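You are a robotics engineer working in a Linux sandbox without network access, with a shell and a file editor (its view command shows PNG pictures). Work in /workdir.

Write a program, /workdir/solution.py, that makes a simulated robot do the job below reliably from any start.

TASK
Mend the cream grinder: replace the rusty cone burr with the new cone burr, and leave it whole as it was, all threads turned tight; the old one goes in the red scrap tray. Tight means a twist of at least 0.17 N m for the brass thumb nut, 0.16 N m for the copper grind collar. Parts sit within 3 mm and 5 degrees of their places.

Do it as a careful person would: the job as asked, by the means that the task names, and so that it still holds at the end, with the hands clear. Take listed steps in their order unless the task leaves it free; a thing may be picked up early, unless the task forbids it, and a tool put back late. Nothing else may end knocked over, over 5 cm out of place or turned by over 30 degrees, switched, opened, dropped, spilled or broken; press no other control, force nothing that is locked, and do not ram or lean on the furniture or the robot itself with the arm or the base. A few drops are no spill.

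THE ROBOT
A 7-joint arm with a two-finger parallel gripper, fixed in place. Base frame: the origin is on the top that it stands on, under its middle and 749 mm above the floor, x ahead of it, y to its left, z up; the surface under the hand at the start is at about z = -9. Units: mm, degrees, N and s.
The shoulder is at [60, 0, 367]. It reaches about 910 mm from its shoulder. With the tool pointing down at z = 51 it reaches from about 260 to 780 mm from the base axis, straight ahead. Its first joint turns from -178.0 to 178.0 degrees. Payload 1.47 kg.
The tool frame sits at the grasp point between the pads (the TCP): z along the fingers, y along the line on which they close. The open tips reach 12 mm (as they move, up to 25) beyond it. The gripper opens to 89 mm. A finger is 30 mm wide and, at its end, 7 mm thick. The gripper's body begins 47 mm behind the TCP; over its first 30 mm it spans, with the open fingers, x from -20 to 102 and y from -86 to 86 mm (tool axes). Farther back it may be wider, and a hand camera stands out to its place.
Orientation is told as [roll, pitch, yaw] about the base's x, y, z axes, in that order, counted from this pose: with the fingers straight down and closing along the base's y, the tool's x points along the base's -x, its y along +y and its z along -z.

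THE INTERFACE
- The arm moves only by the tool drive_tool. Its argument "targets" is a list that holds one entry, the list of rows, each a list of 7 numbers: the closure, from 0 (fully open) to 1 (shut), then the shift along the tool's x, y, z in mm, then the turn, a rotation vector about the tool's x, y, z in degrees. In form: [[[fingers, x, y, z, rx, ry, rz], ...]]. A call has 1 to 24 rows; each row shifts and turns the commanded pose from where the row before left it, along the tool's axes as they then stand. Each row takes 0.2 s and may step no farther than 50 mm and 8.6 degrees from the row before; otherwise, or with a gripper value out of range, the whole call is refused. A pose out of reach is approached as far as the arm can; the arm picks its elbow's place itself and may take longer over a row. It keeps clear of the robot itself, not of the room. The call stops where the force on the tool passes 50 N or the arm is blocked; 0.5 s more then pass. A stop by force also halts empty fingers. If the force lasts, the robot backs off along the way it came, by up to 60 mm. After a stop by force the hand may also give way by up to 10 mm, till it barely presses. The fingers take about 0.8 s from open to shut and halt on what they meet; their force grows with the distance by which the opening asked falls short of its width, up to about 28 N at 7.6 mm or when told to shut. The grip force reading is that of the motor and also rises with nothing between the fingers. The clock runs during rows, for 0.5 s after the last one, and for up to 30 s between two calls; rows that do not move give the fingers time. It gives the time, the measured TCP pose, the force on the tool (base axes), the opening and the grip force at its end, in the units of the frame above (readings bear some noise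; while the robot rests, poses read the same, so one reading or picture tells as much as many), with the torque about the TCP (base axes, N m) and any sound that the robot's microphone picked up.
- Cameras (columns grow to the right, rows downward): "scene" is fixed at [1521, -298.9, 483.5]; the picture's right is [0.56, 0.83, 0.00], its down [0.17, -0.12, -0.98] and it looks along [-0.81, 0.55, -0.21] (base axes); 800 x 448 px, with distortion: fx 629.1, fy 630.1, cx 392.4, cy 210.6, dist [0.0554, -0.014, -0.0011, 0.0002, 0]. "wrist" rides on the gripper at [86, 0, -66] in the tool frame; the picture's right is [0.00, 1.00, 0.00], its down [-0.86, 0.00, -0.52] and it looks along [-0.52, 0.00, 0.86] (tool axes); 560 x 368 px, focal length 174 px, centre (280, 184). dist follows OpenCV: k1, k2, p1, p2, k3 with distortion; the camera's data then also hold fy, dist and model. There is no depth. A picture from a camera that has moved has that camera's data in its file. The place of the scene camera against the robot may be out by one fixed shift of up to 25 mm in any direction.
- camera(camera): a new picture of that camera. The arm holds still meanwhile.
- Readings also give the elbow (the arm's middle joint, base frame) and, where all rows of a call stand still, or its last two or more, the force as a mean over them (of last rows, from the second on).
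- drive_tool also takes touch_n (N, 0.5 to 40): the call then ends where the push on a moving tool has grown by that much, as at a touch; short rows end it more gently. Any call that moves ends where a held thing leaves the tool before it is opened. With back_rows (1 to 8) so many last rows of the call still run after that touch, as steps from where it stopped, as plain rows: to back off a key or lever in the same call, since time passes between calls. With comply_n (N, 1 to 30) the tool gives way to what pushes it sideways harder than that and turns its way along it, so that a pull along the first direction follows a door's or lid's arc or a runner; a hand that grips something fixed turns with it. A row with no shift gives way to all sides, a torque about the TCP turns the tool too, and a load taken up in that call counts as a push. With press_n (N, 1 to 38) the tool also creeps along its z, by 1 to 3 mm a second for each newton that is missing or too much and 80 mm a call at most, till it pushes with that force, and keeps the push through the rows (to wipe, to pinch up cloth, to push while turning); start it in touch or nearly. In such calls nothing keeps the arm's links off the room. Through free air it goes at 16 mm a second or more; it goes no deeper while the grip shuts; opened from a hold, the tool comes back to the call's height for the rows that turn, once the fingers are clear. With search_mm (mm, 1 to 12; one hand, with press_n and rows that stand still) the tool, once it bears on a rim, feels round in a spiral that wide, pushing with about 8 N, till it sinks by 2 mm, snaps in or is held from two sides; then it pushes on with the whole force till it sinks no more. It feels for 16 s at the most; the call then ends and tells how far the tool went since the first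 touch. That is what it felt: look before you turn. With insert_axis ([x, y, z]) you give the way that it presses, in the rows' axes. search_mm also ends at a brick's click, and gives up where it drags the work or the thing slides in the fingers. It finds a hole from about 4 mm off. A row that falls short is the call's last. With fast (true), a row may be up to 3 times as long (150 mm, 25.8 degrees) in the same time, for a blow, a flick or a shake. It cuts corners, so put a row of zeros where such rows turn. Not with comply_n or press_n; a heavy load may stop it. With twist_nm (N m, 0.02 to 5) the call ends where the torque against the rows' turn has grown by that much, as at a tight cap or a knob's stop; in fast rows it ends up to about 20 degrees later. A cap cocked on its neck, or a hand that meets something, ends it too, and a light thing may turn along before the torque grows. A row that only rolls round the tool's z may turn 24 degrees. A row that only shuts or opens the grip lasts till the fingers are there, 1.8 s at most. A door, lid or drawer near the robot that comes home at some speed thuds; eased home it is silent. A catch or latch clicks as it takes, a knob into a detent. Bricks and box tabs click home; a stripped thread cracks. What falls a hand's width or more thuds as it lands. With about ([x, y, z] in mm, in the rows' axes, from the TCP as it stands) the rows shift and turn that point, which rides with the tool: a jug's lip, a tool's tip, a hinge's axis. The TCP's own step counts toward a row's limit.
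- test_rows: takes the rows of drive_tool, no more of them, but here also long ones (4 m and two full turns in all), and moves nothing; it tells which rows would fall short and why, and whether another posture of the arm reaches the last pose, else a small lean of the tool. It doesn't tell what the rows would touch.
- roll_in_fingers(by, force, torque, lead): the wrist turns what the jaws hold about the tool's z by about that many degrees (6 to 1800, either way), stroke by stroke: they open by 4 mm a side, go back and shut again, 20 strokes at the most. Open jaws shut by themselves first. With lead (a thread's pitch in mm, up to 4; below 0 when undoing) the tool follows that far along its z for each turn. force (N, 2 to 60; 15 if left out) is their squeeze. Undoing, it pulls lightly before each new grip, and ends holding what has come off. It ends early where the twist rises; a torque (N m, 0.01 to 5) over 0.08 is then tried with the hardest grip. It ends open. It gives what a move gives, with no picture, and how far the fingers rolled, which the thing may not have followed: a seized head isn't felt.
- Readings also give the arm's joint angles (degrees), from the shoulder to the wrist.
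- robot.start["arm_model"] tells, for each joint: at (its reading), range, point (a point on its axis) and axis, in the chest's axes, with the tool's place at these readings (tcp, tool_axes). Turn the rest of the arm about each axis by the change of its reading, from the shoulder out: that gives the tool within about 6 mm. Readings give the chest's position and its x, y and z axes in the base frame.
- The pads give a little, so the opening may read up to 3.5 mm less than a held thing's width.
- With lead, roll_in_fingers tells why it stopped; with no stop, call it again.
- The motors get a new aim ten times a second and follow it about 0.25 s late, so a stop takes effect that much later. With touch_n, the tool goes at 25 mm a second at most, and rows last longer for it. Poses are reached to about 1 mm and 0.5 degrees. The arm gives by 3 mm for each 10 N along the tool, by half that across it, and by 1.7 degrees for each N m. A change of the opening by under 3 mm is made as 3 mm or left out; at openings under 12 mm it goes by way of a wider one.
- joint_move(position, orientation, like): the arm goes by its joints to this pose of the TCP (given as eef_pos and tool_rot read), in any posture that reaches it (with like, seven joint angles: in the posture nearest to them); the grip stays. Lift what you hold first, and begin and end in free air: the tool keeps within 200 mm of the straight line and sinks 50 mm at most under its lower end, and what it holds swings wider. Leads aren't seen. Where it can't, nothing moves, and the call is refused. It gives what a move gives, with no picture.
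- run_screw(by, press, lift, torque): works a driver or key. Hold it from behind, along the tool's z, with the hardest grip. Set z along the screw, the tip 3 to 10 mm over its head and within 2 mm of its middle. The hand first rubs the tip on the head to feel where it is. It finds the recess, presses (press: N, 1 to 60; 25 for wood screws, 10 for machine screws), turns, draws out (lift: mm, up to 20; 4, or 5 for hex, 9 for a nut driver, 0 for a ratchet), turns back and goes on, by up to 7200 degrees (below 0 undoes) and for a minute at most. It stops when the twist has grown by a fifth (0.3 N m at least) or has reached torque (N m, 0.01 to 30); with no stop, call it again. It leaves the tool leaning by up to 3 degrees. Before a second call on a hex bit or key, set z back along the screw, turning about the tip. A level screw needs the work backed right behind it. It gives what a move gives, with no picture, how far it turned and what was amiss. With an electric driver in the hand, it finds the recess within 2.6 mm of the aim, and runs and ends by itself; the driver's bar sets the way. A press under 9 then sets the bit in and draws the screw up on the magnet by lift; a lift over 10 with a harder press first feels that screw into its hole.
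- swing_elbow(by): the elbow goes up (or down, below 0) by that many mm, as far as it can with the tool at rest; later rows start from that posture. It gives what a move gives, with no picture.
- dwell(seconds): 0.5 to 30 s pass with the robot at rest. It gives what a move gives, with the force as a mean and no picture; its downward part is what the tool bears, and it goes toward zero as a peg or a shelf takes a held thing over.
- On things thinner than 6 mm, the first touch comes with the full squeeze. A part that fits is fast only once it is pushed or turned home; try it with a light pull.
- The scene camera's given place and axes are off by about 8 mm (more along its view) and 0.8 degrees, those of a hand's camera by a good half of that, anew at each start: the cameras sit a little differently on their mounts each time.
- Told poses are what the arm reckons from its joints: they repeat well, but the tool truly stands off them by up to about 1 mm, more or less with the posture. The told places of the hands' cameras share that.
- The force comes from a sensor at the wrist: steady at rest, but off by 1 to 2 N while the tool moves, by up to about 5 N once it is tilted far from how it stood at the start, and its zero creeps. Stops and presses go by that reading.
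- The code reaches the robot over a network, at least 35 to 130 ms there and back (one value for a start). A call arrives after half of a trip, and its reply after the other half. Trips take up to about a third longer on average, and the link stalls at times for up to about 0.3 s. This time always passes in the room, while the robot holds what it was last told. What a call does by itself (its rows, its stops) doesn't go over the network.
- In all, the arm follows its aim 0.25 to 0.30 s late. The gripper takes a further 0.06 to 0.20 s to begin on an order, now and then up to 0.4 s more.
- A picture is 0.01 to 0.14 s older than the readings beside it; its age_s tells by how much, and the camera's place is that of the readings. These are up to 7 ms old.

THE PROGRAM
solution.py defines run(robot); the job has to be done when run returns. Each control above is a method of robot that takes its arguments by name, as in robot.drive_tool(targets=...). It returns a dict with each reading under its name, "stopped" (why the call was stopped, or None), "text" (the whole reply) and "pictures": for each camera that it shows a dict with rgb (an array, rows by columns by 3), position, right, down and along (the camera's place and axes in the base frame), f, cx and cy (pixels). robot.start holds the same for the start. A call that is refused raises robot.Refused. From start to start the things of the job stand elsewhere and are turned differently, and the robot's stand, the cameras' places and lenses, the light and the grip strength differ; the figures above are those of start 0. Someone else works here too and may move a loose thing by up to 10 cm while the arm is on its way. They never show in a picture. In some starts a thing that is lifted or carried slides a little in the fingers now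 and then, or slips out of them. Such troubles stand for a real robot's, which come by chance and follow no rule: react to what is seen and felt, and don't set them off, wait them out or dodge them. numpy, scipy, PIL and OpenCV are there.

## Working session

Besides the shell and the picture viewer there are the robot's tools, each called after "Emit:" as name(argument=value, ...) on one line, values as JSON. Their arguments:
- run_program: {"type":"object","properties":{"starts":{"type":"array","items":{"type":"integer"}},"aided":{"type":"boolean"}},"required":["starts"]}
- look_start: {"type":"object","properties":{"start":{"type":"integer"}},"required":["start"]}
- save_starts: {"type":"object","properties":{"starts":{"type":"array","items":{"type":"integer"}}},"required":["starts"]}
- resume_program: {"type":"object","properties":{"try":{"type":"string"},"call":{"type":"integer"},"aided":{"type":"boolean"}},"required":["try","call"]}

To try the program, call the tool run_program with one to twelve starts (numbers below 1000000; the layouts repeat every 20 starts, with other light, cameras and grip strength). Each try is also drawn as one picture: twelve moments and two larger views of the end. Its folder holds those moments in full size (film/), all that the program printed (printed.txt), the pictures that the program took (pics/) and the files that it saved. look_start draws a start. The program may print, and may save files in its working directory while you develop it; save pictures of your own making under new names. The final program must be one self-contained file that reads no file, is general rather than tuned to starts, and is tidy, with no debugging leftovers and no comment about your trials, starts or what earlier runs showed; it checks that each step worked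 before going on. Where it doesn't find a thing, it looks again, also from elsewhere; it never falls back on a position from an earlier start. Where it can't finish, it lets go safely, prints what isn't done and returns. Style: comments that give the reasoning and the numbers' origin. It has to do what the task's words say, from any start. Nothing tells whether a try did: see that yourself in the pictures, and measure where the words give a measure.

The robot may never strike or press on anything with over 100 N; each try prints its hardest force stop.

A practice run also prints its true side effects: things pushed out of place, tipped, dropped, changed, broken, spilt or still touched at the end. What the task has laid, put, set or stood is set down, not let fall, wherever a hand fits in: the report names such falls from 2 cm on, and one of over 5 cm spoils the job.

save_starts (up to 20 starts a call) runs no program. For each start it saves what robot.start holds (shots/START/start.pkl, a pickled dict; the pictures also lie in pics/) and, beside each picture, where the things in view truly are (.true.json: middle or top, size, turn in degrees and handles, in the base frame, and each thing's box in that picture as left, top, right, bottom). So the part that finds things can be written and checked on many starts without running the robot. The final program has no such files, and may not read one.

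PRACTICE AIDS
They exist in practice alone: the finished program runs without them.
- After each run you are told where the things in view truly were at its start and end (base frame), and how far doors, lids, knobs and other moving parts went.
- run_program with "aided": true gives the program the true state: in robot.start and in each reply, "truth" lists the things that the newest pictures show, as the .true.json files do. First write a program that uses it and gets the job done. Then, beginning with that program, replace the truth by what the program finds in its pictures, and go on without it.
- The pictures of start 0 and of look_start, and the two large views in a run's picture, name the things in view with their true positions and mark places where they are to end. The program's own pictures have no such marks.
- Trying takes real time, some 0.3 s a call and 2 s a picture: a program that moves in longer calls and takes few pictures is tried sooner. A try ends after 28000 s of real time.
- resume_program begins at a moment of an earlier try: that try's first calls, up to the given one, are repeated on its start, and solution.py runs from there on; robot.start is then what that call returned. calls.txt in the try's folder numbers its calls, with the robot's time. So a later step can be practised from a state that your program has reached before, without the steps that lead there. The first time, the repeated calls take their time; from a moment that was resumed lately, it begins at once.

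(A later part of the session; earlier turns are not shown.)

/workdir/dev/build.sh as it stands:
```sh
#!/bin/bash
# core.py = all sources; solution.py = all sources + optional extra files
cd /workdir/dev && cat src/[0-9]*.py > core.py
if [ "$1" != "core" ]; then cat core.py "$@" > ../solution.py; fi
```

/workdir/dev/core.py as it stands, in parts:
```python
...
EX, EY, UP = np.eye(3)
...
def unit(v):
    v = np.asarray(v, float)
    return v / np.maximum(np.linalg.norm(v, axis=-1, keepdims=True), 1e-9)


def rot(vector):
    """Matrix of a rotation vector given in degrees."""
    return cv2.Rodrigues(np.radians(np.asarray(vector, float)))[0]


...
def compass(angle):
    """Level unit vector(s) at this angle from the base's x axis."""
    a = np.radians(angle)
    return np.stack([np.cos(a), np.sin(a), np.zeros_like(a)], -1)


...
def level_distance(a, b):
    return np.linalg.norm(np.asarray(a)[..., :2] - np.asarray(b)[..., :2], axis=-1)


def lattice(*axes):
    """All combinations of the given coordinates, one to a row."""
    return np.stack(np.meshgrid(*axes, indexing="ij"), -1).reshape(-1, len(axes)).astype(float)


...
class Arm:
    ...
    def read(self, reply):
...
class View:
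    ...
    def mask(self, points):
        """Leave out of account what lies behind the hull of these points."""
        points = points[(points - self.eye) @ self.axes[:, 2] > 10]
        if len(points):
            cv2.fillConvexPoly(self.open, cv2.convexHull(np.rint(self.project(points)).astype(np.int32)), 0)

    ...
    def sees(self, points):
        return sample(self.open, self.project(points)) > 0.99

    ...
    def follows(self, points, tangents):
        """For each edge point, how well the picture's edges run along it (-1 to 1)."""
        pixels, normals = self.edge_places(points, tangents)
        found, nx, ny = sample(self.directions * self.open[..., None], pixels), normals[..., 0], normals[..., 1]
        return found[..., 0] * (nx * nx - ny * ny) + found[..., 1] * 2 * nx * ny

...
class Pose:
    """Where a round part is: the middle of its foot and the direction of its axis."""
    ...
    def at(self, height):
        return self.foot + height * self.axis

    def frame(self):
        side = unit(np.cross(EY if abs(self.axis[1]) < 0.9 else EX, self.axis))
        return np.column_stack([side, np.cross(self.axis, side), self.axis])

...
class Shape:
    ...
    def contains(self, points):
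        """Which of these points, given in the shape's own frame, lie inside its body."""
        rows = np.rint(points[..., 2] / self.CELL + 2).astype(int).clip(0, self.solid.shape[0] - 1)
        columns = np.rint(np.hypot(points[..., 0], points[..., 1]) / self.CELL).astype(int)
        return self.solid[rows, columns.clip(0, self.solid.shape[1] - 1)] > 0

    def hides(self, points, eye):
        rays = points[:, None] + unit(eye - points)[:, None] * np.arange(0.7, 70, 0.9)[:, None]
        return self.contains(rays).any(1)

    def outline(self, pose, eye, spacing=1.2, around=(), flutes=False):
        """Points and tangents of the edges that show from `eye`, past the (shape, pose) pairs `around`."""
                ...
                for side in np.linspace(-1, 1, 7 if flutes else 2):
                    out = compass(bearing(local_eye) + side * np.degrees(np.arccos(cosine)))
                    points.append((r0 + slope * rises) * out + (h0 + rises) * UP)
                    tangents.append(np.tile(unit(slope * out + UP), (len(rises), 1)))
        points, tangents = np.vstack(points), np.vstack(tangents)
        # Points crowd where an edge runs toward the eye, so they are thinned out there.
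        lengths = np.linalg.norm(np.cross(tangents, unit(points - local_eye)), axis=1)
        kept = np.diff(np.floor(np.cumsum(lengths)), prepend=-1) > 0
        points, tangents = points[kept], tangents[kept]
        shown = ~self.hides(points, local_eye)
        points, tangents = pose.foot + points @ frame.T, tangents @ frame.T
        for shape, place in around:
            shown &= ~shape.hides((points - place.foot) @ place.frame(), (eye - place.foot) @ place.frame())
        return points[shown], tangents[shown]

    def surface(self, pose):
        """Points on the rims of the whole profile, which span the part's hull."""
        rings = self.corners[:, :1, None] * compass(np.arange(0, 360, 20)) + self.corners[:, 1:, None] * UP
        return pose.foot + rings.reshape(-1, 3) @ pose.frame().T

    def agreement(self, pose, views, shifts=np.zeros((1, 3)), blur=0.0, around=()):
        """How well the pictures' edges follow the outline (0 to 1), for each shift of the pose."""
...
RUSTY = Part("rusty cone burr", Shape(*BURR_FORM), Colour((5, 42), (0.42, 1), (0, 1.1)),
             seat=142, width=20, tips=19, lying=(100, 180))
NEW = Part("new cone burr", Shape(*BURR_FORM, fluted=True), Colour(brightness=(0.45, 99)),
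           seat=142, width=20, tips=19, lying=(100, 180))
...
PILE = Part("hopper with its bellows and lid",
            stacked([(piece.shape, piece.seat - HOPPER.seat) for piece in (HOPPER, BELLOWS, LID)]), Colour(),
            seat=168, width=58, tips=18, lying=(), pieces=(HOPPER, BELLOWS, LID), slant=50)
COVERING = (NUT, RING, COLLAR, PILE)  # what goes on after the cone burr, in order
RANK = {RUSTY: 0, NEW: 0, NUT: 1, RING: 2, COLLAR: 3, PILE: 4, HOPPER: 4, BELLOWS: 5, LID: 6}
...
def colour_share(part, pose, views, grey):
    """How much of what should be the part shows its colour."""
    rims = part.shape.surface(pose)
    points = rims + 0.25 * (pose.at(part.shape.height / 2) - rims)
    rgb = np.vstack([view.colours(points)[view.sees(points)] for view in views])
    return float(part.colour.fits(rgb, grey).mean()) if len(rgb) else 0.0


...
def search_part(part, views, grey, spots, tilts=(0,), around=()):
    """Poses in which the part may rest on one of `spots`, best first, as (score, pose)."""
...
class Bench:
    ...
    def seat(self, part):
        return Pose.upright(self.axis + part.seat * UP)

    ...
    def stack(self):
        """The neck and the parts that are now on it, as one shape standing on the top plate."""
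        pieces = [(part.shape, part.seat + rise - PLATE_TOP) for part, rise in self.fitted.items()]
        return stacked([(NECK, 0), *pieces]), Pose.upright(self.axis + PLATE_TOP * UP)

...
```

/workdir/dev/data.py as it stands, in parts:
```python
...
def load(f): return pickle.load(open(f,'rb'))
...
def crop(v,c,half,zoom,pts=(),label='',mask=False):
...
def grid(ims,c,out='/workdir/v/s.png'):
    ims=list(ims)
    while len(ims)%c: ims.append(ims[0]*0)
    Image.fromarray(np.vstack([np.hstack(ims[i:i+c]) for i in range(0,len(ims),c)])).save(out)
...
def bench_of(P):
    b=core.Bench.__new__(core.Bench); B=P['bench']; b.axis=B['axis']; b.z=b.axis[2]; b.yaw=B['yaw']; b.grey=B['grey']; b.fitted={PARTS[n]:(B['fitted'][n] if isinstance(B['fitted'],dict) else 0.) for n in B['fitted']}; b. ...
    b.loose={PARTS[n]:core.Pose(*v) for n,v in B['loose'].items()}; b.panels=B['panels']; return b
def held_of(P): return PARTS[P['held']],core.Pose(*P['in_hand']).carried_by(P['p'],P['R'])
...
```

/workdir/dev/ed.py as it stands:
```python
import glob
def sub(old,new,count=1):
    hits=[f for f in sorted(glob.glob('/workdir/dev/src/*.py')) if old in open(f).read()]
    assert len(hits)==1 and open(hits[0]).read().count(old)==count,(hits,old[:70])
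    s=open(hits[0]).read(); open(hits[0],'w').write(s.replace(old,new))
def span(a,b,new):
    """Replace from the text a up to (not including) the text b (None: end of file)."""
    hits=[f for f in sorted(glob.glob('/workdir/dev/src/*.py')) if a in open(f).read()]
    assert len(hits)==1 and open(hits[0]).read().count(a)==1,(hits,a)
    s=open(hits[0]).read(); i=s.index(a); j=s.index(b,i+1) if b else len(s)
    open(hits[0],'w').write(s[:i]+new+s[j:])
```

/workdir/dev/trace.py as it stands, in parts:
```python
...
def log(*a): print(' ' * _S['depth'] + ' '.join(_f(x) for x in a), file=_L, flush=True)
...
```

```bash
cd /workdir/runs; grep -n '!!\|>shift\|=shut_on\|>set_down\|=resting' 053_start81/log.txt | cut -c1-135 | head -60
```

```text
40:   =resting_places new -> ((0.34, P([674.6 395.5 12.9] t103.1@-37)), (0.25, P([678.4 398.7 11.6] t100.2@-48)), (0.24, P([466.6 387.6
48:    =resting_places new -> ((0.54, P([674.4 395.8 12.6] t100.6@-36)), (0.33, P([671.8 389.7 10.8] t98.9@-21)), (0.23, P([674.0 397.3
49:  >shift new
57:   =shut_on P([-1.2 -0.0 18.5] t84.9@0) None 28.50
59:   >set_down [618.7 226.8 31.0] H(22.1 l-1.9,4.6)
72:    =resting_places new -> ((0.44, P([616.6 222.5 11.3] t99.4@23)), (0.43, P([616.9 222.0 11.3] t99.5@27)), (0.20, P([644.3 237.8 13
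74:  >shift new
79:   =shut_on P([-31.3 -0.0 17.2] t85.0@0) None 27.20
81:   >set_down [633.3 225.4 26.9] H(21.5 l-1.8,4.7)
94:    =resting_places new -> ((0.46, P([602.4 213.5 10.9] t98.9@20)), (0.23, P([634.0 226.2 12.7] t95.9@-166)), (0.20, P([605.0 203.3 
96:  >shift new
101:   =shut_on P([-30.1 0.0 17.6] t84.8@-0) None 27.70
103:   >set_down [627.4 213.1 26.9] H(20.6 l-1.8,4.7)
116:    =resting_places new -> ((0.44, P([595.4 201.3 11.2] t99.9@19)), (0.34, P([595.9 200.0 11.4] t97.4@31)), (0.23, P([624.3 212.2 1
118:  >shift new
123:   =shut_on P([-30.1 0.0 17.2] t84.9@-0) None 28.00
125:   >set_down [615.4 200.9 26.9] H(19.9 l-1.7,4.7)
138:    =resting_places new -> ((0.43, P([583.8 188.8 10.8] t98.5@19)), (0.24, P([587.7 182.0 12.1] t97.2@35)), (0.23, P([609.3 210.1 1
140:  >shift new
145:   =shut_on P([-29.9 0.0 17.0] t85.1@-0) None 27.80
147:   >set_down [603.5 188.7 26.9] H(19.2 l-1.6,4.7)
160:    =resting_places new -> ((0.44, P([571.4 178.0 11.4] t99.2@18)), (0.21, P([574.1 167.7 11.7] t103.1@40)), (0.20, P([598.8 192.4 
162:  >shift new
167:   =shut_on P([-30.3 -0.0 17.0] t84.8@0) None 27.80
169:   >set_down [591.6 176.5 26.9] H(18.4 l-1.6,4.7)
182:    =resting_places new -> ((0.44, P([559.9 165.6 10.7] t98.4@17)), (0.37, P([560.4 164.5 11.1] t98.2@27)), (0.24, P([558.1 166.3 1
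183: !!make_handy Trouble('the new cone burr will not stand up')
193:   =resting_places new -> ((0.43, P([560.2 165.4 11.6] t97.1@23)), (0.41, P([559.9 166.1 11.0] t97.3@17)), (0.25, P([591.2 177.7 9.
201:    =resting_places new -> ((0.43, P([559.5 165.9 10.9] t98.5@17)), (0.31, P([560.4 164.5 11.6] t98.8@30)), (0.21, P([587.9 179.3 1
202:  >shift new
207:   =shut_on P([-30.2 -0.0 17.1] t85.0@0) None 27.40
209:   >set_down [579.7 164.3 26.9] H(17.5 l-1.5,4.8)
222:    =resting_places new -> ((0.46, P([547.1 154.3 10.7] t99.0@16)), (0.24, P([550.4 148.8 11.9] t102.0@30)), (0.18, P([549.7 141.8 
224:  >shift new
229:   =shut_on P([-30.9 0.0 16.7] t84.7@-0) None 28.10
231:   >set_down [567.7 158.2 26.9] H(17.3 l-1.5,4.8)
244:    =resting_places new -> ((0.45, P([535.6 148.4 11.1] t99.1@16)), (0.45, P([535.6 148.4 11.1] t99.4@16)), (0.39, P([534.3 150.6 1
246:  >shift new
251:   =shut_on P([-30.4 0.0 17.0] t85.1@-0) None 27.80
253:   >set_down [555.7 152.2 26.9] H(17.1 l-1.5,4.8)
266:    =resting_places new -> ((0.43, P([523.8 142.2 11.4] t99.6@15)), (0.22, P([524.5 141.0 11.5] t100.3@36)), (0.20, P([527.0 132.7 
268:  >shift new
273:   =shut_on P([-29.2 -0.0 17.0] t85.1@0) None 27.90
275:   >set_down [543.7 146.1 26.9] H(16.8 l-1.4,4.8)
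288:    =resting_places new -> ((0.41, P([512.3 136.4 10.7] t99.0@16)), (0.27, P([513.3 134.4 11.9] t99.9@31)), (0.23, P([543.3 141.0 1
290:  >shift new
295:   =shut_on P([-30.6 -0.0 17.3] t84.8@0) None 27.90
297:   >set_down [531.8 140.0 26.9] H(16.5 l-1.4,4.8)
310:    =resting_places new -> ((0.43, P([499.8 130.9 10.8] t98.9@16)), (0.22, P([530.6 135.4 11.0] t92.6@178)), (0.20, P([498.2 131.5 
312:  >shift new
317:   =shut_on P([-30.3 -0.0 18.0] t84.9@0) None 27.60
319:   >set_down [513.8 134.0 26.9] H(16.5 l-1.4,4.8)
332:    =resting_places new -> ((0.45, P([481.7 124.4 11.4] t99.3@15)), (0.34, P([485.1 125.2 10.3] t95.4@16)), (0.29, P([482.6 125.2 1
333: !!make_handy Trouble('the new cone burr will not stand up')
343:   =resting_places new -> ((0.42, P([481.4 125.5 11.3] t98.0@11)), (0.41, P([481.6 124.8 11.3] t97.9@15)), (0.26, P([513.0 135.4 10
351:    =resting_places new -> ((0.40, P([481.7 124.6 10.5] t97.7@16)), (0.39, P([481.4 126.1 10.8] t98.6@11)), (0.24, P([488.6 125.8 1
352:  >shift new
360:   =shut_on P([-30.7 0.0 19.2] t90.1@-0) None 27.50
362:   >set_down [470.5 122.9 40.8] H(1.4 l1.4,-60.0)
378:    =resting_places new -> ((0.62, P([466.4 123.2 -3.0] t0.8@170)), (0.19, P([466.0 123.3 26.4] t176.0@13)), (0.14, P([466.3 138.6 
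```

```bash
cd /workdir/runs; for s in 79 99; do echo == $s; grep -n -B8 '!!' 053_start$s/log.txt | cut -c1-250; done; echo == 78; grep -n '!!\|=resting_places rusty\|>examine rusty' 053_start78/log.txt | cut -c1-150
```

```text
== 79
81-    #66 t142 4r d[0.0 0.0 0.0] rz0 | [337.6 534.1 23.9] H(-56.5 l7.1,4.7) F [0.2 0.1 0.5] T0.00 o20.3    
82-   =shut_on P([-30.4 0.0 19.4] t89.8@0) None 28.30
83-   #67 t143 3r d[-3.9 0.0 -25.9] rz0 | [337.4 533.9 49.5] H(-56.5 l7.0,4.6) F [0.1 0.1 -0.5] T0.01 o20.3  true[327.0, 550.0, 33.0] tilt100  
84-   >set_down [313.6 545.4 38.8] H(65.1 l54.4,-25.3)
85-    #69 t149 22r d[-33.6 -9.8 -28.8] rz-103 | [313.4 545.8 67.7] H(65.1 l54.5,-25.3) F [-0.2 -0.2 -0.8] T-0.01 o19.9  true[317.0, 554.0, 43.0] tilt27  
86-    #70 t151 5r d[-20.3 0.1 11.6] rz0 touch_n=4.00 | [314.0 546.5 46.2] H(65.0 l54.0,-25.3) F [-0.1 -0.2 -0.6] T0.02 o19.9  true[318.0, 554.0, 21.0] tilt28  q[-6, 93, 62, 117, -175, 44, 92]
87-    #71 t152 16r d[-22.2 0.1 11.5] rz0 touch_n=3.00 | [313.9 546.6 45.9] H(65.0 l54.0,-25.3) F [-0.2 -0.1 -0.7] T-0.01 o19.9  out of reach, approached as far as the arm can: row 1 (row 1: joint 5 at its end (1 is at the shoulder); short by 3.0 mm 
88-    #72 t154 5r d[34.5 0.1 -20.2] rz0 | [314.5 546.2 85.2] H(65.0 l53.9,-25.3) F [-0.1 0.0 -0.7] T0.00 o19.9  true[318.0, 553.0, 60.0] tilt28  q[-8, 88, 65, 121, -169, 45, 90]
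89:   !!set_down OutOfReach('the arm does not get that far down')
== 99
42-    #28 t64 5r d[-92.8 17.3 104.3] rz-27 | [539.5 538.9 71.8] H(-47.8 l0.1,-0.3) F [0.3 0.3 0.2] T0.00 o88.8    
43-    #29 pic 11 examine
44-    #31 t67 13r d[1.3 19.6 -0.0] rz-95 | [538.9 516.6 71.3] H(47.2 l0.1,0.1) F [0.1 0.0 0.1] T0.00 o88.8    
45-    #32 pic 12 examine
46-    #34 t71 13r d[1.4 19.6 -0.2] rz-95 | [561.0 518.7 71.5] H(142.3 l0.0,-0.0) F [-0.1 0.0 -0.1] T0.01 o88.8    
47-    #35 pic 13 examine
48-    =resting_places new -> ((0.41, P([559.6 517.3 4.8] t99.7@136)), (0.41, P([559.0 517.0 5.1] t100.1@134)), (0.25, P([563.2 521.0 5.2] t99.6@139)), (0.24, P([559.9 517.3 5.9] t101.4@124)) ..23) 3s
49-  >shift new
50:  !!shift OutOfReach('the new cone burr cannot be reached')
--
327-   #232 t452 4r d[1.8 1.4 5.8] rz0 touch_n=3.00 | [337.6 540.7 19.2] H(-55.7 l7.0,4.8) F [0.3 0.5 -0.5] T0.01 o37.6    
328-    #233 t454 4r d[0.0 0.0 0.0] rz0 | [337.7 540.7 19.3] H(-55.7 l7.0,4.8) F [0.4 0.4 -0.2] T0.01 o20.3    
329-   =shut_on P([-31.1 0.0 19.4] t90.0@-0) None 27.70
330-   #234 t455 3r d[-3.8 -0.0 -25.5] rz0 | [337.0 541.7 45.0] H(-55.7 l6.9,4.7) F [0.3 0.3 -1.2] T0.00 o20.3  true[327.0, 558.0, 29.0] tilt100  
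331-   >set_down [313.0 545.5 34.0] H(65.1 l54.4,-25.2)
332-    #236 t461 22r d[-33.3 -3.6 -30.1] rz-102 | [314.2 545.0 63.2] H(65.0 l54.2,-25.4) F [0.4 0.3 -1.3] T0.03 o20.0  true[318.0, 553.0, 39.0] tilt29  q[9, 65, 50, 118, -174, 42, 125]
333-    #237 t462 5r d[-21.0 -1.3 12.1] rz0 touch_n=4.00 | [313.7 545.9 46.6] H(65.0 l54.0,-24.9) F [0.6 0.4 -0.8] T0.05 o20.0  out of reach, approached as far as the arm can: row 4 (row 4: joint 5 at its end (1 is at the shoulder); short by 4.0 mm a
334-    #238 t464 4r d[34.5 -0.2 -20.3] rz0 | [312.7 546.0 85.8] H(65.0 l54.0,-24.9) F [0.7 0.6 -1.6] T0.04 o20.0  true[316.0, 554.0, 62.0] tilt29  q[-9, 92, 66, 121, -169, 45, 87]
335:   !!set_down OutOfReach('the arm does not get that far down')
== 78
289:!!scrap Trouble('the rusty cone burr slipped out of the fingers')
307:  >examine rusty [445.1 -267.5 177.1]
314:   =resting_places rusty -> ((0.30, P([446.7 -266.5 136.5] t3.3@-156)), (0.25, P([446.0 -263.8 146.0] t1.0@-163)), (0.24, P([439.0 -276.1 145.1] t
321:  =resting_places rusty -> ((0.32, P([446.6 -267.1 136.7] t2.9@-171)), (0.25, P([445.7 -263.9 147.0] t0.5@-164)), (0.23, P([438.6 -275.9 145.9] t2
322:  >examine rusty [445.8 -267.3 151.7]
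329:   =resting_places rusty -> ((0.31, P([444.7 -268.9 136.4] t3.0@76)), (0.24, P([445.8 -263.7 146.8] t0.6@-142)), (0.24, P([438.5 -276.0 145.4] t22
336:  =resting_places rusty -> ((0.06, P([369.3 -269.0 8.0] t60.9@-66)), (0.06, P([365.1 -237.2 9.1] t62.1@-49)), (0.06, P([287.3 -235.8 8.4] t92.4@-1
346:  =resting_places rusty -> ((0.07, P([420.5 -337.0 25.2] t107.5@-43)), (0.07, P([419.8 -338.0 25.9] t107.8@-46)), (0.06, P([416.4 -337.1 23.1] t95
353:  =resting_places rusty -> ((0.16, P([360.1 82.6 12.4] t110.8@-29)), (0.15, P([461.0 -53.3 13.8] t96.5@61)), (0.15, P([382.1 61.7 6.2] t55.2@155))
360:  =resting_places rusty -> ((0.14, P([618.6 -387.6 26.0] t114.6@40)), (0.14, P([644.6 -414.9 26.5] t115.7@39)), (0.14, P([615.5 -394.0 13.5] t113.
370:  =resting_places rusty -> ((0.08, P([207.8 -624.6 10.5] t102.3@-142)), (0.07, P([357.4 -357.3 6.5] t51.4@39)), (0.07, P([189.3 -611.9 7.6] t92.8@
380:  =resting_places rusty -> ((0.17, P([373.0 18.3 14.6] t99.7@-123)), (0.14, P([366.4 1.4 10.1] t54.1@58)), (0.13, P([378.0 -1.4 10.3] t106.4@164))
387:  =resting_places rusty -> ((0.12, P([663.2 -400.2 8.3] t92.5@-136)), (0.11, P([641.3 -377.4 10.6] t101.9@-141)), (0.10, P([674.0 -382.9 22.5] t99
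394:  =resting_places rusty -> ((0.24, P([653.3 -17.7 9.6] t100.4@-100)), (0.22, P([653.1 -18.2 10.9] t103.6@-93)), (0.19, P([805.4 56.0 10.6] t99.7@-
404:  =resting_places rusty -> ((0.06, P([295.7 -759.3 9.4] t98.8@-41)), (0.05, P([372.5 -846.3 9.7] t97.3@143)), (0.05, P([343.4 -820.5 10.6] t99.9@1
411:  =resting_places rusty -> ((0.18, P([-132.1 -126.6 9.7] t67.4@-146)), (0.17, P([-158.5 -143.4 12.3] t108.5@37)), (0.13, P([-160.3 -136.5 11.0] t1
421:  =resting_places rusty -> ((0.18, P([387.6 17.5 35.3] t103.5@153)), (0.15, P([492.0 56.4 8.6] t59.8@-114)), (0.14, P([393.1 17.7 15.3] t103.5@153
428:  =resting_places rusty -> ((0.22, P([356.2 33.5 7.5] t55.9@-27)), (0.16, P([361.2 11.9 36.3] t104.2@75)), (0.15, P([371.3 34.1 36.2] t101.1@-123)
438:  =resting_places rusty -> ((0.37, P([703.7 18.4 32.5] t92.6@170)), (0.37, P([703.1 17.8 33.2] t96.7@165)), (0.32, P([673.1 27.1 35.4] t96.3@-12))
439:  >examine rusty [689.0 21.1 31.8]
446:   =resting_places rusty -> ((0.22, P([714.9 59.5 18.1] t95.6@-119)), (0.21, P([703.2 18.0 35.7] t102.7@161)), (0.21, P([719.3 56.1 19.0] t92.3@-1
453:  =resting_places rusty -> ((0.23, P([839.6 -48.6 22.4] t99.6@129)), (0.21, P([841.5 -50.4 10.3] t99.1@125)), (0.19, P([818.1 -87.3 7.8] t102.2@14
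460:  =resting_places rusty -> ((0.13, P([603.7 302.9 19.2] t88.3@-113)), (0.11, P([531.2 238.1 22.3] t99.2@33)), (0.11, P([458.5 235.6 9.6] t97.2@133
461: !!find Trouble('the rusty cone burr is nowhere to be seen')
482:  >examine rusty [445.2 -267.6 177.1]
489:   =resting_places rusty -> ((0.32, P([446.7 -266.7 136.1] t3.3@-160)), (0.29, P([439.9 -276.6 145.4] t24.1@62)), (0.25, P([432.7 -266.8 141.7] t2
496:  =resting_places rusty -> ((0.33, P([446.8 -267.0 136.7] t3.3@-170)), (0.28, P([432.4 -267.5 140.6] t24.9@1)), (0.24, P([439.0 -275.7 145.8] t22.
497:  >examine rusty [445.9 -267.2 151.6]
504:   =resting_places rusty -> ((0.34, P([446.8 -267.0 136.7] t3.4@-168)), (0.28, P([432.2 -268.1 140.0] t24.8@3)), (0.25, P([446.1 -264.0 146.7] t1.
529: >examine rusty [433.9 18.8 14.1]
536:  =resting_places rusty -> ((0.72, P([432.9 18.6 -0.6] t0.7@26)), (0.22, P([445.6 17.4 14.3] t98.6@164)), (0.21, P([429.8 30.5 13.6] t98.6@-74)), 
810: >examine rusty [433.0 18.7 14.4]
817:  =resting_places rusty -> ((0.73, P([433.1 18.6 -0.6] t0.7@44)), (0.22, P([427.5 30.8 15.4] t100.4@-49)), (0.21, P([430.5 30.5 13.6] t98.1@-75)),
```

```bash
cd /workdir/dev; sed -n 280,315p ../runs/053_start78/log.txt | cut -c1-210; python3 - <<'E'
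from core import *; from data import *
import re
L=open('../runs/053_start78/log.txt').read().split('\n')[307:314]
ns=[int(re.search(r'pic (\d+)',l).group(1)) for l in L if ' pic ' in l]
Ps=[pn('053_start78',n) for n in ns]; Vs=[V(P) for P in Ps]; b=bench_of(Ps[0]); print(Ps[0]['truth'].get('rusty cone burr'), b.axis)
ims=[]
for pose in (b.seat(RUSTY),Pose(np.array([446.7,-266.5,136.5]),rot(np.cross(UP,compass(-156.))*3.3)@UP)):
    print([RUSTY.shape.agreement(pose,[v],around=[b.stack()])[0].round(2) for v in Vs],colour_share(RUSTY,pose,Vs,b.grey))
for v in Vs: ims.append(crop(v,pose.at(15),45,4))
for v in Vs: ims.append(crop(v,pose.at(15),45,4,[RUSTY.shape.outline(pose,v.eye,around=[b.stack()])[0]]))
grid(ims,3)
E
grep -n -A8 'def colour_share' src/30_things.py
```

```text
  #192 pic 25 over_grinder
   =fit_upright -> (P([445.3 -267.4 137.1] t0.0@0), 0.62) 
  =sight_grinder True [445.4 -267.4 -4.9] 316.08
 >grip rusty P([445.4 -267.4 137.1] t0.0@0)
  #193 t380 6r d[-0.3 -0.0 26.2] rz0 touch_n=6 | [446.0 -267.2 185.9] H(-34.8 l0.2,-0.0) F [-0.2 0.1 0.1] T0.01 o43.6    
  #194 t382 4r d[-0.3 0.5 5.0] rz0 touch_n=5 | [445.8 -267.3 181.3] H(-34.8 l0.1,0.0) F [-0.3 -0.1 0.2] T0.00 o43.6    
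   #195 t383 4r d[0.0 0.0 0.0] rz0 | [445.8 -267.3 181.2] H(-34.8 l0.2,-0.0) F [-0.2 -0.1 0.3] T0.00 o20.9    
  =shut_on P([-0.2 0.0 44.2] t179.9@-180) None 27.80
 #196 t385 7r d[-0.0 -0.1 -65.2] rz0 | [445.2 -267.8 226.9] H(-34.8 l0.1,-0.1) F [-0.3 0.4 0.3] T0.00 o0.0 row 5: the held thing left the tool true[445.0, -267.0, 152.0] tilt0  
!!scrap Trouble('the rusty cone burr slipped out of the fingers')
>scrap rusty
 >find rusty
  >follow_grinder
   #198 t389 18r d[-5.8 10.7 -60.2] rz-115 | [442.4 -282.5 286.7] H(80.2 l0.1,-0.1) F [-0.2 -0.2 0.5] T0.01 o88.7    
   #199 pic 26 follow_grinder
   #201 t394 16r d[1.6 -21.1 -0.1] rz115 | [433.5 -258.5 286.9] H(-34.7 l-0.2,0.1) F [-0.2 0.4 0.0] T0.01 o88.7    
   #202 pic 27 follow_grinder
   #204 t398 16r d[1.5 -20.9 -0.1] rz115 | [457.7 -259.6 286.9] H(-149.8 l-0.1,0.2) F [-0.3 0.2 0.2] T0.01 o88.7    
   #205 pic 28 follow_grinder
   =fit_upright -> (P([445.0 -267.5 137.1] t0.0@0), 0.53) 
   #207 t400 2r d[0.2 -0.1 -0.1] rz0 | [457.7 -259.6 287.0] H(-149.7 l-0.1,0.2) F [-0.3 0.1 0.4] T0.01 o88.7    
   #208 pic 29 follow_grinder
   #210 t404 16r d[1.6 20.9 -0.0] rz-115 | [432.4 -259.3 286.8] H(-34.8 l-0.1,-0.2) F [-0.3 0.1 0.1] T0.01 o88.7    
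   #211 pic 30 follow_grinder
   #213 t408 16r d[1.5 21.0 -0.1] rz-115 | [442.8 -283.0 286.5] H(80.4 l0.2,0.1) F [-0.4 0.2 0.4] T0.00 o88.7    
   #214 pic 31 follow_grinder
   =fit_upright -> (P([445.1 -267.5 137.2] t0.0@0), 0.52) 
  >examine rusty [445.1 -267.5 177.1]
   #216 t409 2r d[0.3 -0.1 9.8] rz0 | [442.3 -281.8 277.2] H(80.3 l0.2,0.1) F [-0.4 0.0 0.0] T0.00 o88.7    
   #217 pic 32 examine
   #219 t413 16r d[1.5 -20.9 0.0] rz115 | [432.8 -258.6 276.7] H(-35.0 l-0.1,-0.1) F [-0.4 0.3 0.3] T0.00 o88.7    
   #220 pic 33 examine
   #222 t418 16r d[1.5 -21.0 -0.1] rz115 | [458.8 -259.7 277.1] H(-149.9 l-0.2,-0.0) F [-0.5 0.2 0.2] T0.01 o88.7    
   #223 pic 34 examine
   =resting_places rusty -> ((0.30, P([446.7 -266.5 136.5] t3.3@-156)), (0.25, P([446.0 -263.8 146.0] t1.0@-163)), (0.24, P([439.0 -276.1 145.1] t22.6@51)), (0.23, P([447.9 -255.3 141.9] t24.9@-101)) ..27) 5s
  #225 t424 2r d[0.3 -0.3 -4.0] rz-0 | [458.6 -260.6 280.8] H(-149.8 l-0.2,-0.0) F [-0.4 0.3 0.1] T0.01 o88.7    
{'name': 'rusty cone burr', 'centre': [445.0, -267.0, 152.0], 'size': [31.0, 31.0, 30.0], 'yaw': -46.0, 'tilt': 0, 'foot_top_z': [137.0, 167.0]} [ 445.08 -267.5    -4.9 ]
[np.float64(0.3), np.float64(0.4), np.float64(0.37)] 0.7191358208656311
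[np.float64(0.43), np.float64(0.49), np.float64(0.25)] 0.7222222089767456
148:def colour_share(part, pose, views, grey):
149-    """How much of what should be the part shows its colour."""
150-    rims = part.shape.surface(pose)
151-    points = rims + 0.25 * (pose.at(part.shape.height / 2) - rims)
152-    rgb = np.vstack([view.colours(points)[view.sees(points)] for view in views])
153-    return float(part.colour.fits(rgb, grey).mean()) if len(rgb) else 0.0
154-
155-
156-def is_whole(part, pose, views, grey):
```

View /workdir/v/s.png

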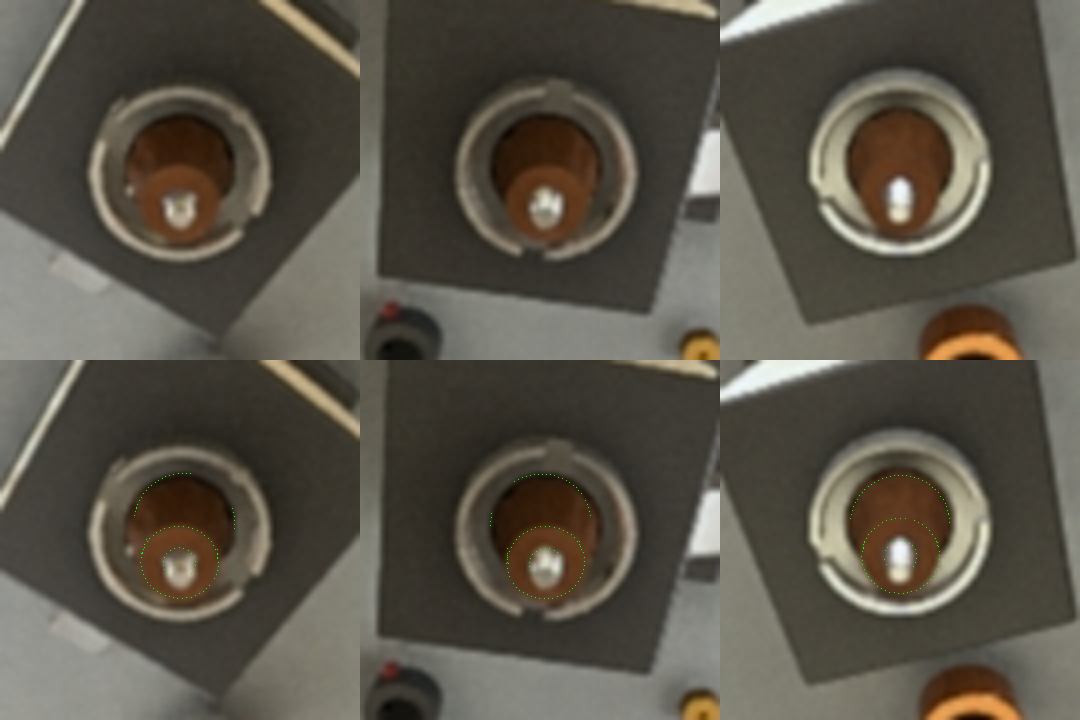

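```bash
cd /workdir/dev; cat > t_seat.py <<'E'
import os; os.environ['OMP_NUM_THREADS']='1'; os.environ['OPENBLAS_NUM_THREADS']='1'
from core import *; from data import *; import sys
from collections import defaultdict
cv2.setNumThreads(1)
R=defaultdict(list)
def score(part,b,v):
    steps=np.arange(-2,3,2); spots=b.axis+lattice(steps,steps,[part.seat])
    f=search_part(part,[v],b.grey,spots,(0,),[b.stack()]); return f[0][0]
for d in sorted(glob.glob(f'../runs/{sys.argv[1]}_start*')):
    for f in sorted(glob.glob(d+'/p*_over_grinder.pkl')+glob.glob(d+'/p*_fit.pkl')+glob.glob(d+'/p*_offer.pkl')):
        P=load(f); b=bench_of(P); v=V(P)
        if PILE in b.fitted or b.lost: continue
        if P['held']:
            if b.fitted: continue
            h,pose=held_of(P); v.mask(h.shape.surface(pose))
            for p in (RUSTY,NEW): R[p.name,0].append(score(p,b,v))
            continue
        top=max(b.fitted,key=RANK.get); nxt=COVERING[RANK[top]]
        if nxt is not PILE: R[nxt.name,0].append(score(nxt,b,v))
        del b.fitted[top]; R[top.name,1].append(score(top,b,v))
for k in sorted(R): print(k,len(R[k]),np.quantile(R[k],[0,.1,.5,.9,1]))
E
(python3 t_seat.py 053 > /tmp/a.txt 2>&1 & python3 t_seat.py 045 > /tmp/b.txt 2>&1; wait); cat /tmp/a.txt /tmp/b.txt
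```

```text
('brass thumb nut', 0) 25 [-0.01 -0.    0.04  0.06  0.07]
('brass thumb nut', 1) 24 [0.36 0.4  0.53 0.6  0.64]
('copper grind collar', 0) 24 [0.1  0.11 0.13 0.14 0.16]
('copper grind collar', 1) 24 [0.5  0.62 0.7  0.77 0.78]
('new cone burr', 0) 12 [0.27 0.34 0.51 0.57 0.61]
('new cone burr', 1) 12 [0.39 0.46 0.54 0.6  0.61]
('ring burr', 0) 24 [0.09 0.11 0.2  0.26 0.31]
('ring burr', 1) 24 [0.33 0.36 0.41 0.44 0.59]
('rusty cone burr', 0) 12 [0.12 0.12 0.15 0.16 0.18]
('rusty cone burr', 1) 13 [0.41 0.43 0.48 0.49 0.55]
('brass thumb nut', 0) 27 [0.01 0.03 0.04 0.06 0.08]
('brass thumb nut', 1) 24 [0.33 0.37 0.54 0.63 0.65]
('copper grind collar', 0) 27 [0.08 0.1  0.13 0.15 0.16]
('copper grind collar', 1) 24 [0.59 0.63 0.7  0.76 0.78]
('new cone burr', 0) 12 [0.37 0.42 0.47 0.57 0.58]
('new cone burr', 1) 15 [0.4  0.4  0.53 0.59 0.6 ]
('ring burr', 0) 24 [0.09 0.11 0.16 0.28 0.31]
('ring burr', 1) 27 [0.26 0.31 0.41 0.54 0.61]
('rusty cone burr', 0) 12 [0.12 0.13 0.14 0.17 0.17]
('rusty cone burr', 1) 12 [0.41 0.46 0.49 0.55 0.56]
```

```bash
cd /workdir/dev; cat > t_seat2.py <<'E'
import os; os.environ['OMP_NUM_THREADS']='1'; os.environ['OPENBLAS_NUM_THREADS']='1'
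from core import *; from data import *; import sys
cv2.setNumThreads(1)
ims=[]
for d in sorted(glob.glob(f'../runs/0[345]?_start*')):
    F=sorted(glob.glob(d+'/p*_follow_grinder.pkl'))
    if not F: continue
    for f in F[5::6]:
        n=int(os.path.basename(f)[1:4]); G=[g for k in (1,2,3) for g in glob.glob(d+f'/p{n+k:03d}_examine.pkl')]
        if len(G)<3: continue
        Ps=[load(g) for g in G]
        try: b=bench_of(Ps[0])
        except Exception as e: continue
        if b.fitted: continue
        Vs=[V(P) for P in Ps]; T=Ps[-1]['truth']
        on=[k[:3] for k in ('new cone burr','rusty cone burr') if k in T and level_distance(T[k]['centre'],b.axis)<4]
        steps=np.arange(-12,13,2); spots=b.axis+lattice(steps,steps,np.arange(142,185,3))
        r=search_part(NEW,Vs,b.grey,spots,(0,20),[b.stack()])[0]
        print(d[8:],n,on,round(r[0],2),r[1].foot-b.axis,round(r[1].tilt)); ims.append(crop(Vs[1],b.seat(NEW).at(15),40,2,label=f'{d[8:11]}/{d[17:]} {r[0]:.2f}'))
for d in sorted(glob.glob(f'../runs/053_start*'))[:6]:
    P=load(sorted(glob.glob(d+'/p*_offer.pkl'))[0]); b=bench_of(P); v=V(P); ims.append(crop(v,b.seat(NEW).at(15),40,2,[NEW.shape.outline(b.seat(NEW),v.eye,around=[b.stack()],flutes=True)[0]]))
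grid(ims,6)
E
python3 t_seat2.py
```

```text
053_start78 31 ['rus'] 0.4 [  1.63   0.95 141.37] 3
053_start78 94 ['rus'] 0.41 [  1.5    0.9  141.03] 3
```

View /workdir/v/s.png

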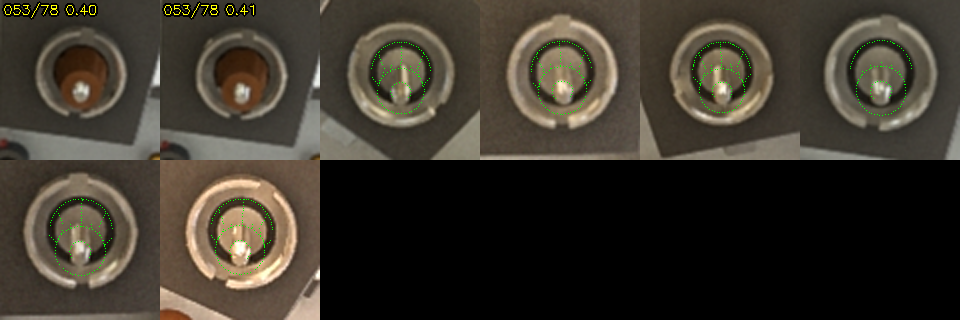

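```bash
cd /workdir/dev; python3 - <<'E'
from ed import *
sub('''    def hides(self, points, eye):
        rays = points[:, None] + unit(eye - points)[:, None] * np.arange(0.7, 70, 0.9)[:, None]
        return self.contains(rays).any(1)
''','''    def hides(self, pose, points, eye):
        rays = points[:, None] + unit(eye - points)[:, None] * np.arange(0.7, 70, 0.9)[:, None]
        return self.contains((rays - pose.foot) @ pose.frame()).any(1)
''')
sub('''        points, tangents = points[kept], tangents[kept]
        shown = ~self.hides(points, local_eye)
        points, tangents = pose.foot + points @ frame.T, tangents @ frame.T
        for shape, place in around:
            shown &= ~shape.hides((points - place.foot) @ place.frame(), (eye - place.foot) @ place.frame())
        return points[shown], tangents[shown]
''','''        points, tangents = pose.foot + points[kept] @ frame.T, tangents[kept] @ frame.T
        hidden = np.any([shape.hides(place, points, eye) for shape, place in ((self, pose), *around)], 0)
        return points[~hidden], tangents[~hidden]

    def shows_through(self, pose, views, shape, place):
        """How well those edges of another shape show (0 to 1) that this one should be hiding."""
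        found = []
        for view in views:
            points, tangents = shape.outline(place, view.eye)
            hidden = self.hides(pose, points, view.eye) & view.sees(points)
            found += view.follows(points, tangents)[hidden].tolist()
        return max(sum(found), 0) / max(len(found), 20)
''')
E
./build.sh core; python3 - <<'E'
s=open('/workdir/dev/t_seat.py').read()
s=s.replace("return f[0][0]","return f[0][0],part.shape.shows_through(f[0][1],[v],*b.stack())")
s=s.replace("print(k,len(R[k]),np.quantile(R[k],[0,.1,.5,.9,1]))","A=np.array(R[k]); print(k,len(A),np.quantile(A[:,1],[0,.1,.5,.9,1]),np.quantile(1.25*A[:,0]-A[:,1],[0,.1,.5,.9,1]))")
open('/workdir/dev/t_seat.py','w').write(s)
E
(python3 t_seat.py 053 > /tmp/a.txt 2>&1 & python3 t_seat.py 045 > /tmp/b.txt 2>&1; wait); cat /tmp/a.txt /tmp/b.txt; grep -n 'hides(' src/*.py
```

```text
('brass thumb nut', 0) 25 [0.23 0.33 0.44 0.49 0.53] [-0.49 -0.43 -0.39 -0.29 -0.18]
('brass thumb nut', 1) 24 [0.   0.   0.   0.   0.02] [0.45 0.5  0.66 0.75 0.8 ]
('copper grind collar', 0) 24 [0.38 0.41 0.47 0.53 0.62] [-0.5  -0.38 -0.31 -0.25 -0.22]
('copper grind collar', 1) 24 [0.04 0.06 0.09 0.12 0.14] [0.53 0.67 0.78 0.85 0.92]
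('new cone burr', 0) 12 [0.75 0.78 0.82 0.85 0.85] [-0.47 -0.39 -0.19 -0.07 -0.07]
('new cone burr', 1) 12 [0.   0.   0.01 0.03 0.03] [0.47 0.57 0.65 0.73 0.75]
('ring burr', 0) 24 [0.29 0.33 0.46 0.56 0.58] [-0.45 -0.36 -0.16 -0.05  0.01]
('ring burr', 1) 24 [0.   0.01 0.04 0.07 0.11] [0.38 0.4  0.47 0.53 0.66]
('rusty cone burr', 0) 12 [0.75 0.78 0.83 0.85 0.87] [-0.7  -0.68 -0.65 -0.59 -0.55]
('rusty cone burr', 1) 13 [0.   0.   0.   0.03 0.13] [0.38 0.51 0.6  0.61 0.69]
('brass thumb nut', 0) 27 [0.33 0.33 0.43 0.49 0.52] [-0.46 -0.44 -0.38 -0.29 -0.25]
('brass thumb nut', 1) 24 [0.   0.   0.   0.   0.01] [0.42 0.46 0.67 0.79 0.81]
('copper grind collar', 0) 27 [0.38 0.41 0.49 0.58 0.61] [-0.47 -0.42 -0.33 -0.26 -0.23]
('copper grind collar', 1) 24 [0.04 0.06 0.09 0.13 0.14] [0.64 0.7  0.78 0.86 0.89]
('new cone burr', 0) 12 [0.74 0.76 0.83 0.86 0.88] [-0.33 -0.32 -0.25 -0.12 -0.02]
('new cone burr', 1) 15 [0.   0.   0.   0.04 0.05] [0.5  0.5  0.65 0.73 0.75]
('ring burr', 0) 24 [0.26 0.39 0.47 0.56 0.6 ] [-0.44 -0.41 -0.27 -0.07  0.02]
('ring burr', 1) 27 [0.   0.02 0.04 0.07 0.08] [0.3  0.36 0.48 0.62 0.73]
('rusty cone burr', 0) 12 [0.74 0.76 0.83 0.86 0.88] [-0.69 -0.69 -0.63 -0.59 -0.53]
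('rusty cone burr', 1) 12 [0.   0.   0.   0.01 0.07] [0.5  0.52 0.6  0.68 0.71]
src/20_vision.py:179:    def hides(self, pose, points, eye):
src/20_vision.py:210:        hidden = np.any([shape.hides(place, points, eye) for shape, place in ((self, pose), *around)], 0)
src/20_vision.py:218:            hidden = self.hides(pose, points, view.eye) & view.sees(points)
```

```bash
cd /workdir/dev; python3 - <<'E'
from core import *; from data import *
from collections import defaultdict
R=defaultdict(list)
for d in sorted(glob.glob('../runs/053_start*')+glob.glob('../runs/04[1-48]_start*')):
    for f in sorted(glob.glob(d+'/p*_fit.pkl')):
        P=load(f); b=bench_of(P)
        top=max(b.fitted,key=RANK.get)
        if RANK[top]<4: continue
        del b.fitted[top]; v=V(P); R[top.name].append((top.shape.agreement(b.seat(top),[v],around=[b.stack()])[0],top.shape.shows_through(b.seat(top),[v],*b.stack())))
for k in R: A=np.array(R[k]); print(k,len(A),np.quantile(A[:,0],[0,.1,.5,.9,1]),np.quantile(A[:,1],[0,.1,.5,.9,1]))
E
```

```text
hopper with its bellows and lid 58 [-0.05  0.35  0.5   0.54  0.56] [0.   0.05 0.09 0.15 0.17]
dosing hopper 4 [0.5  0.51 0.55 0.57 0.58] [0.   0.   0.01 0.02 0.03]
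bellows 6 [0.08 0.09 0.16 0.74 0.77] [0.   0.   0.5  0.61 0.67]
bellows lid 2 [0.57 0.57 0.58 0.59 0.59] [0.03 0.04 0.06 0.08 0.09]
```

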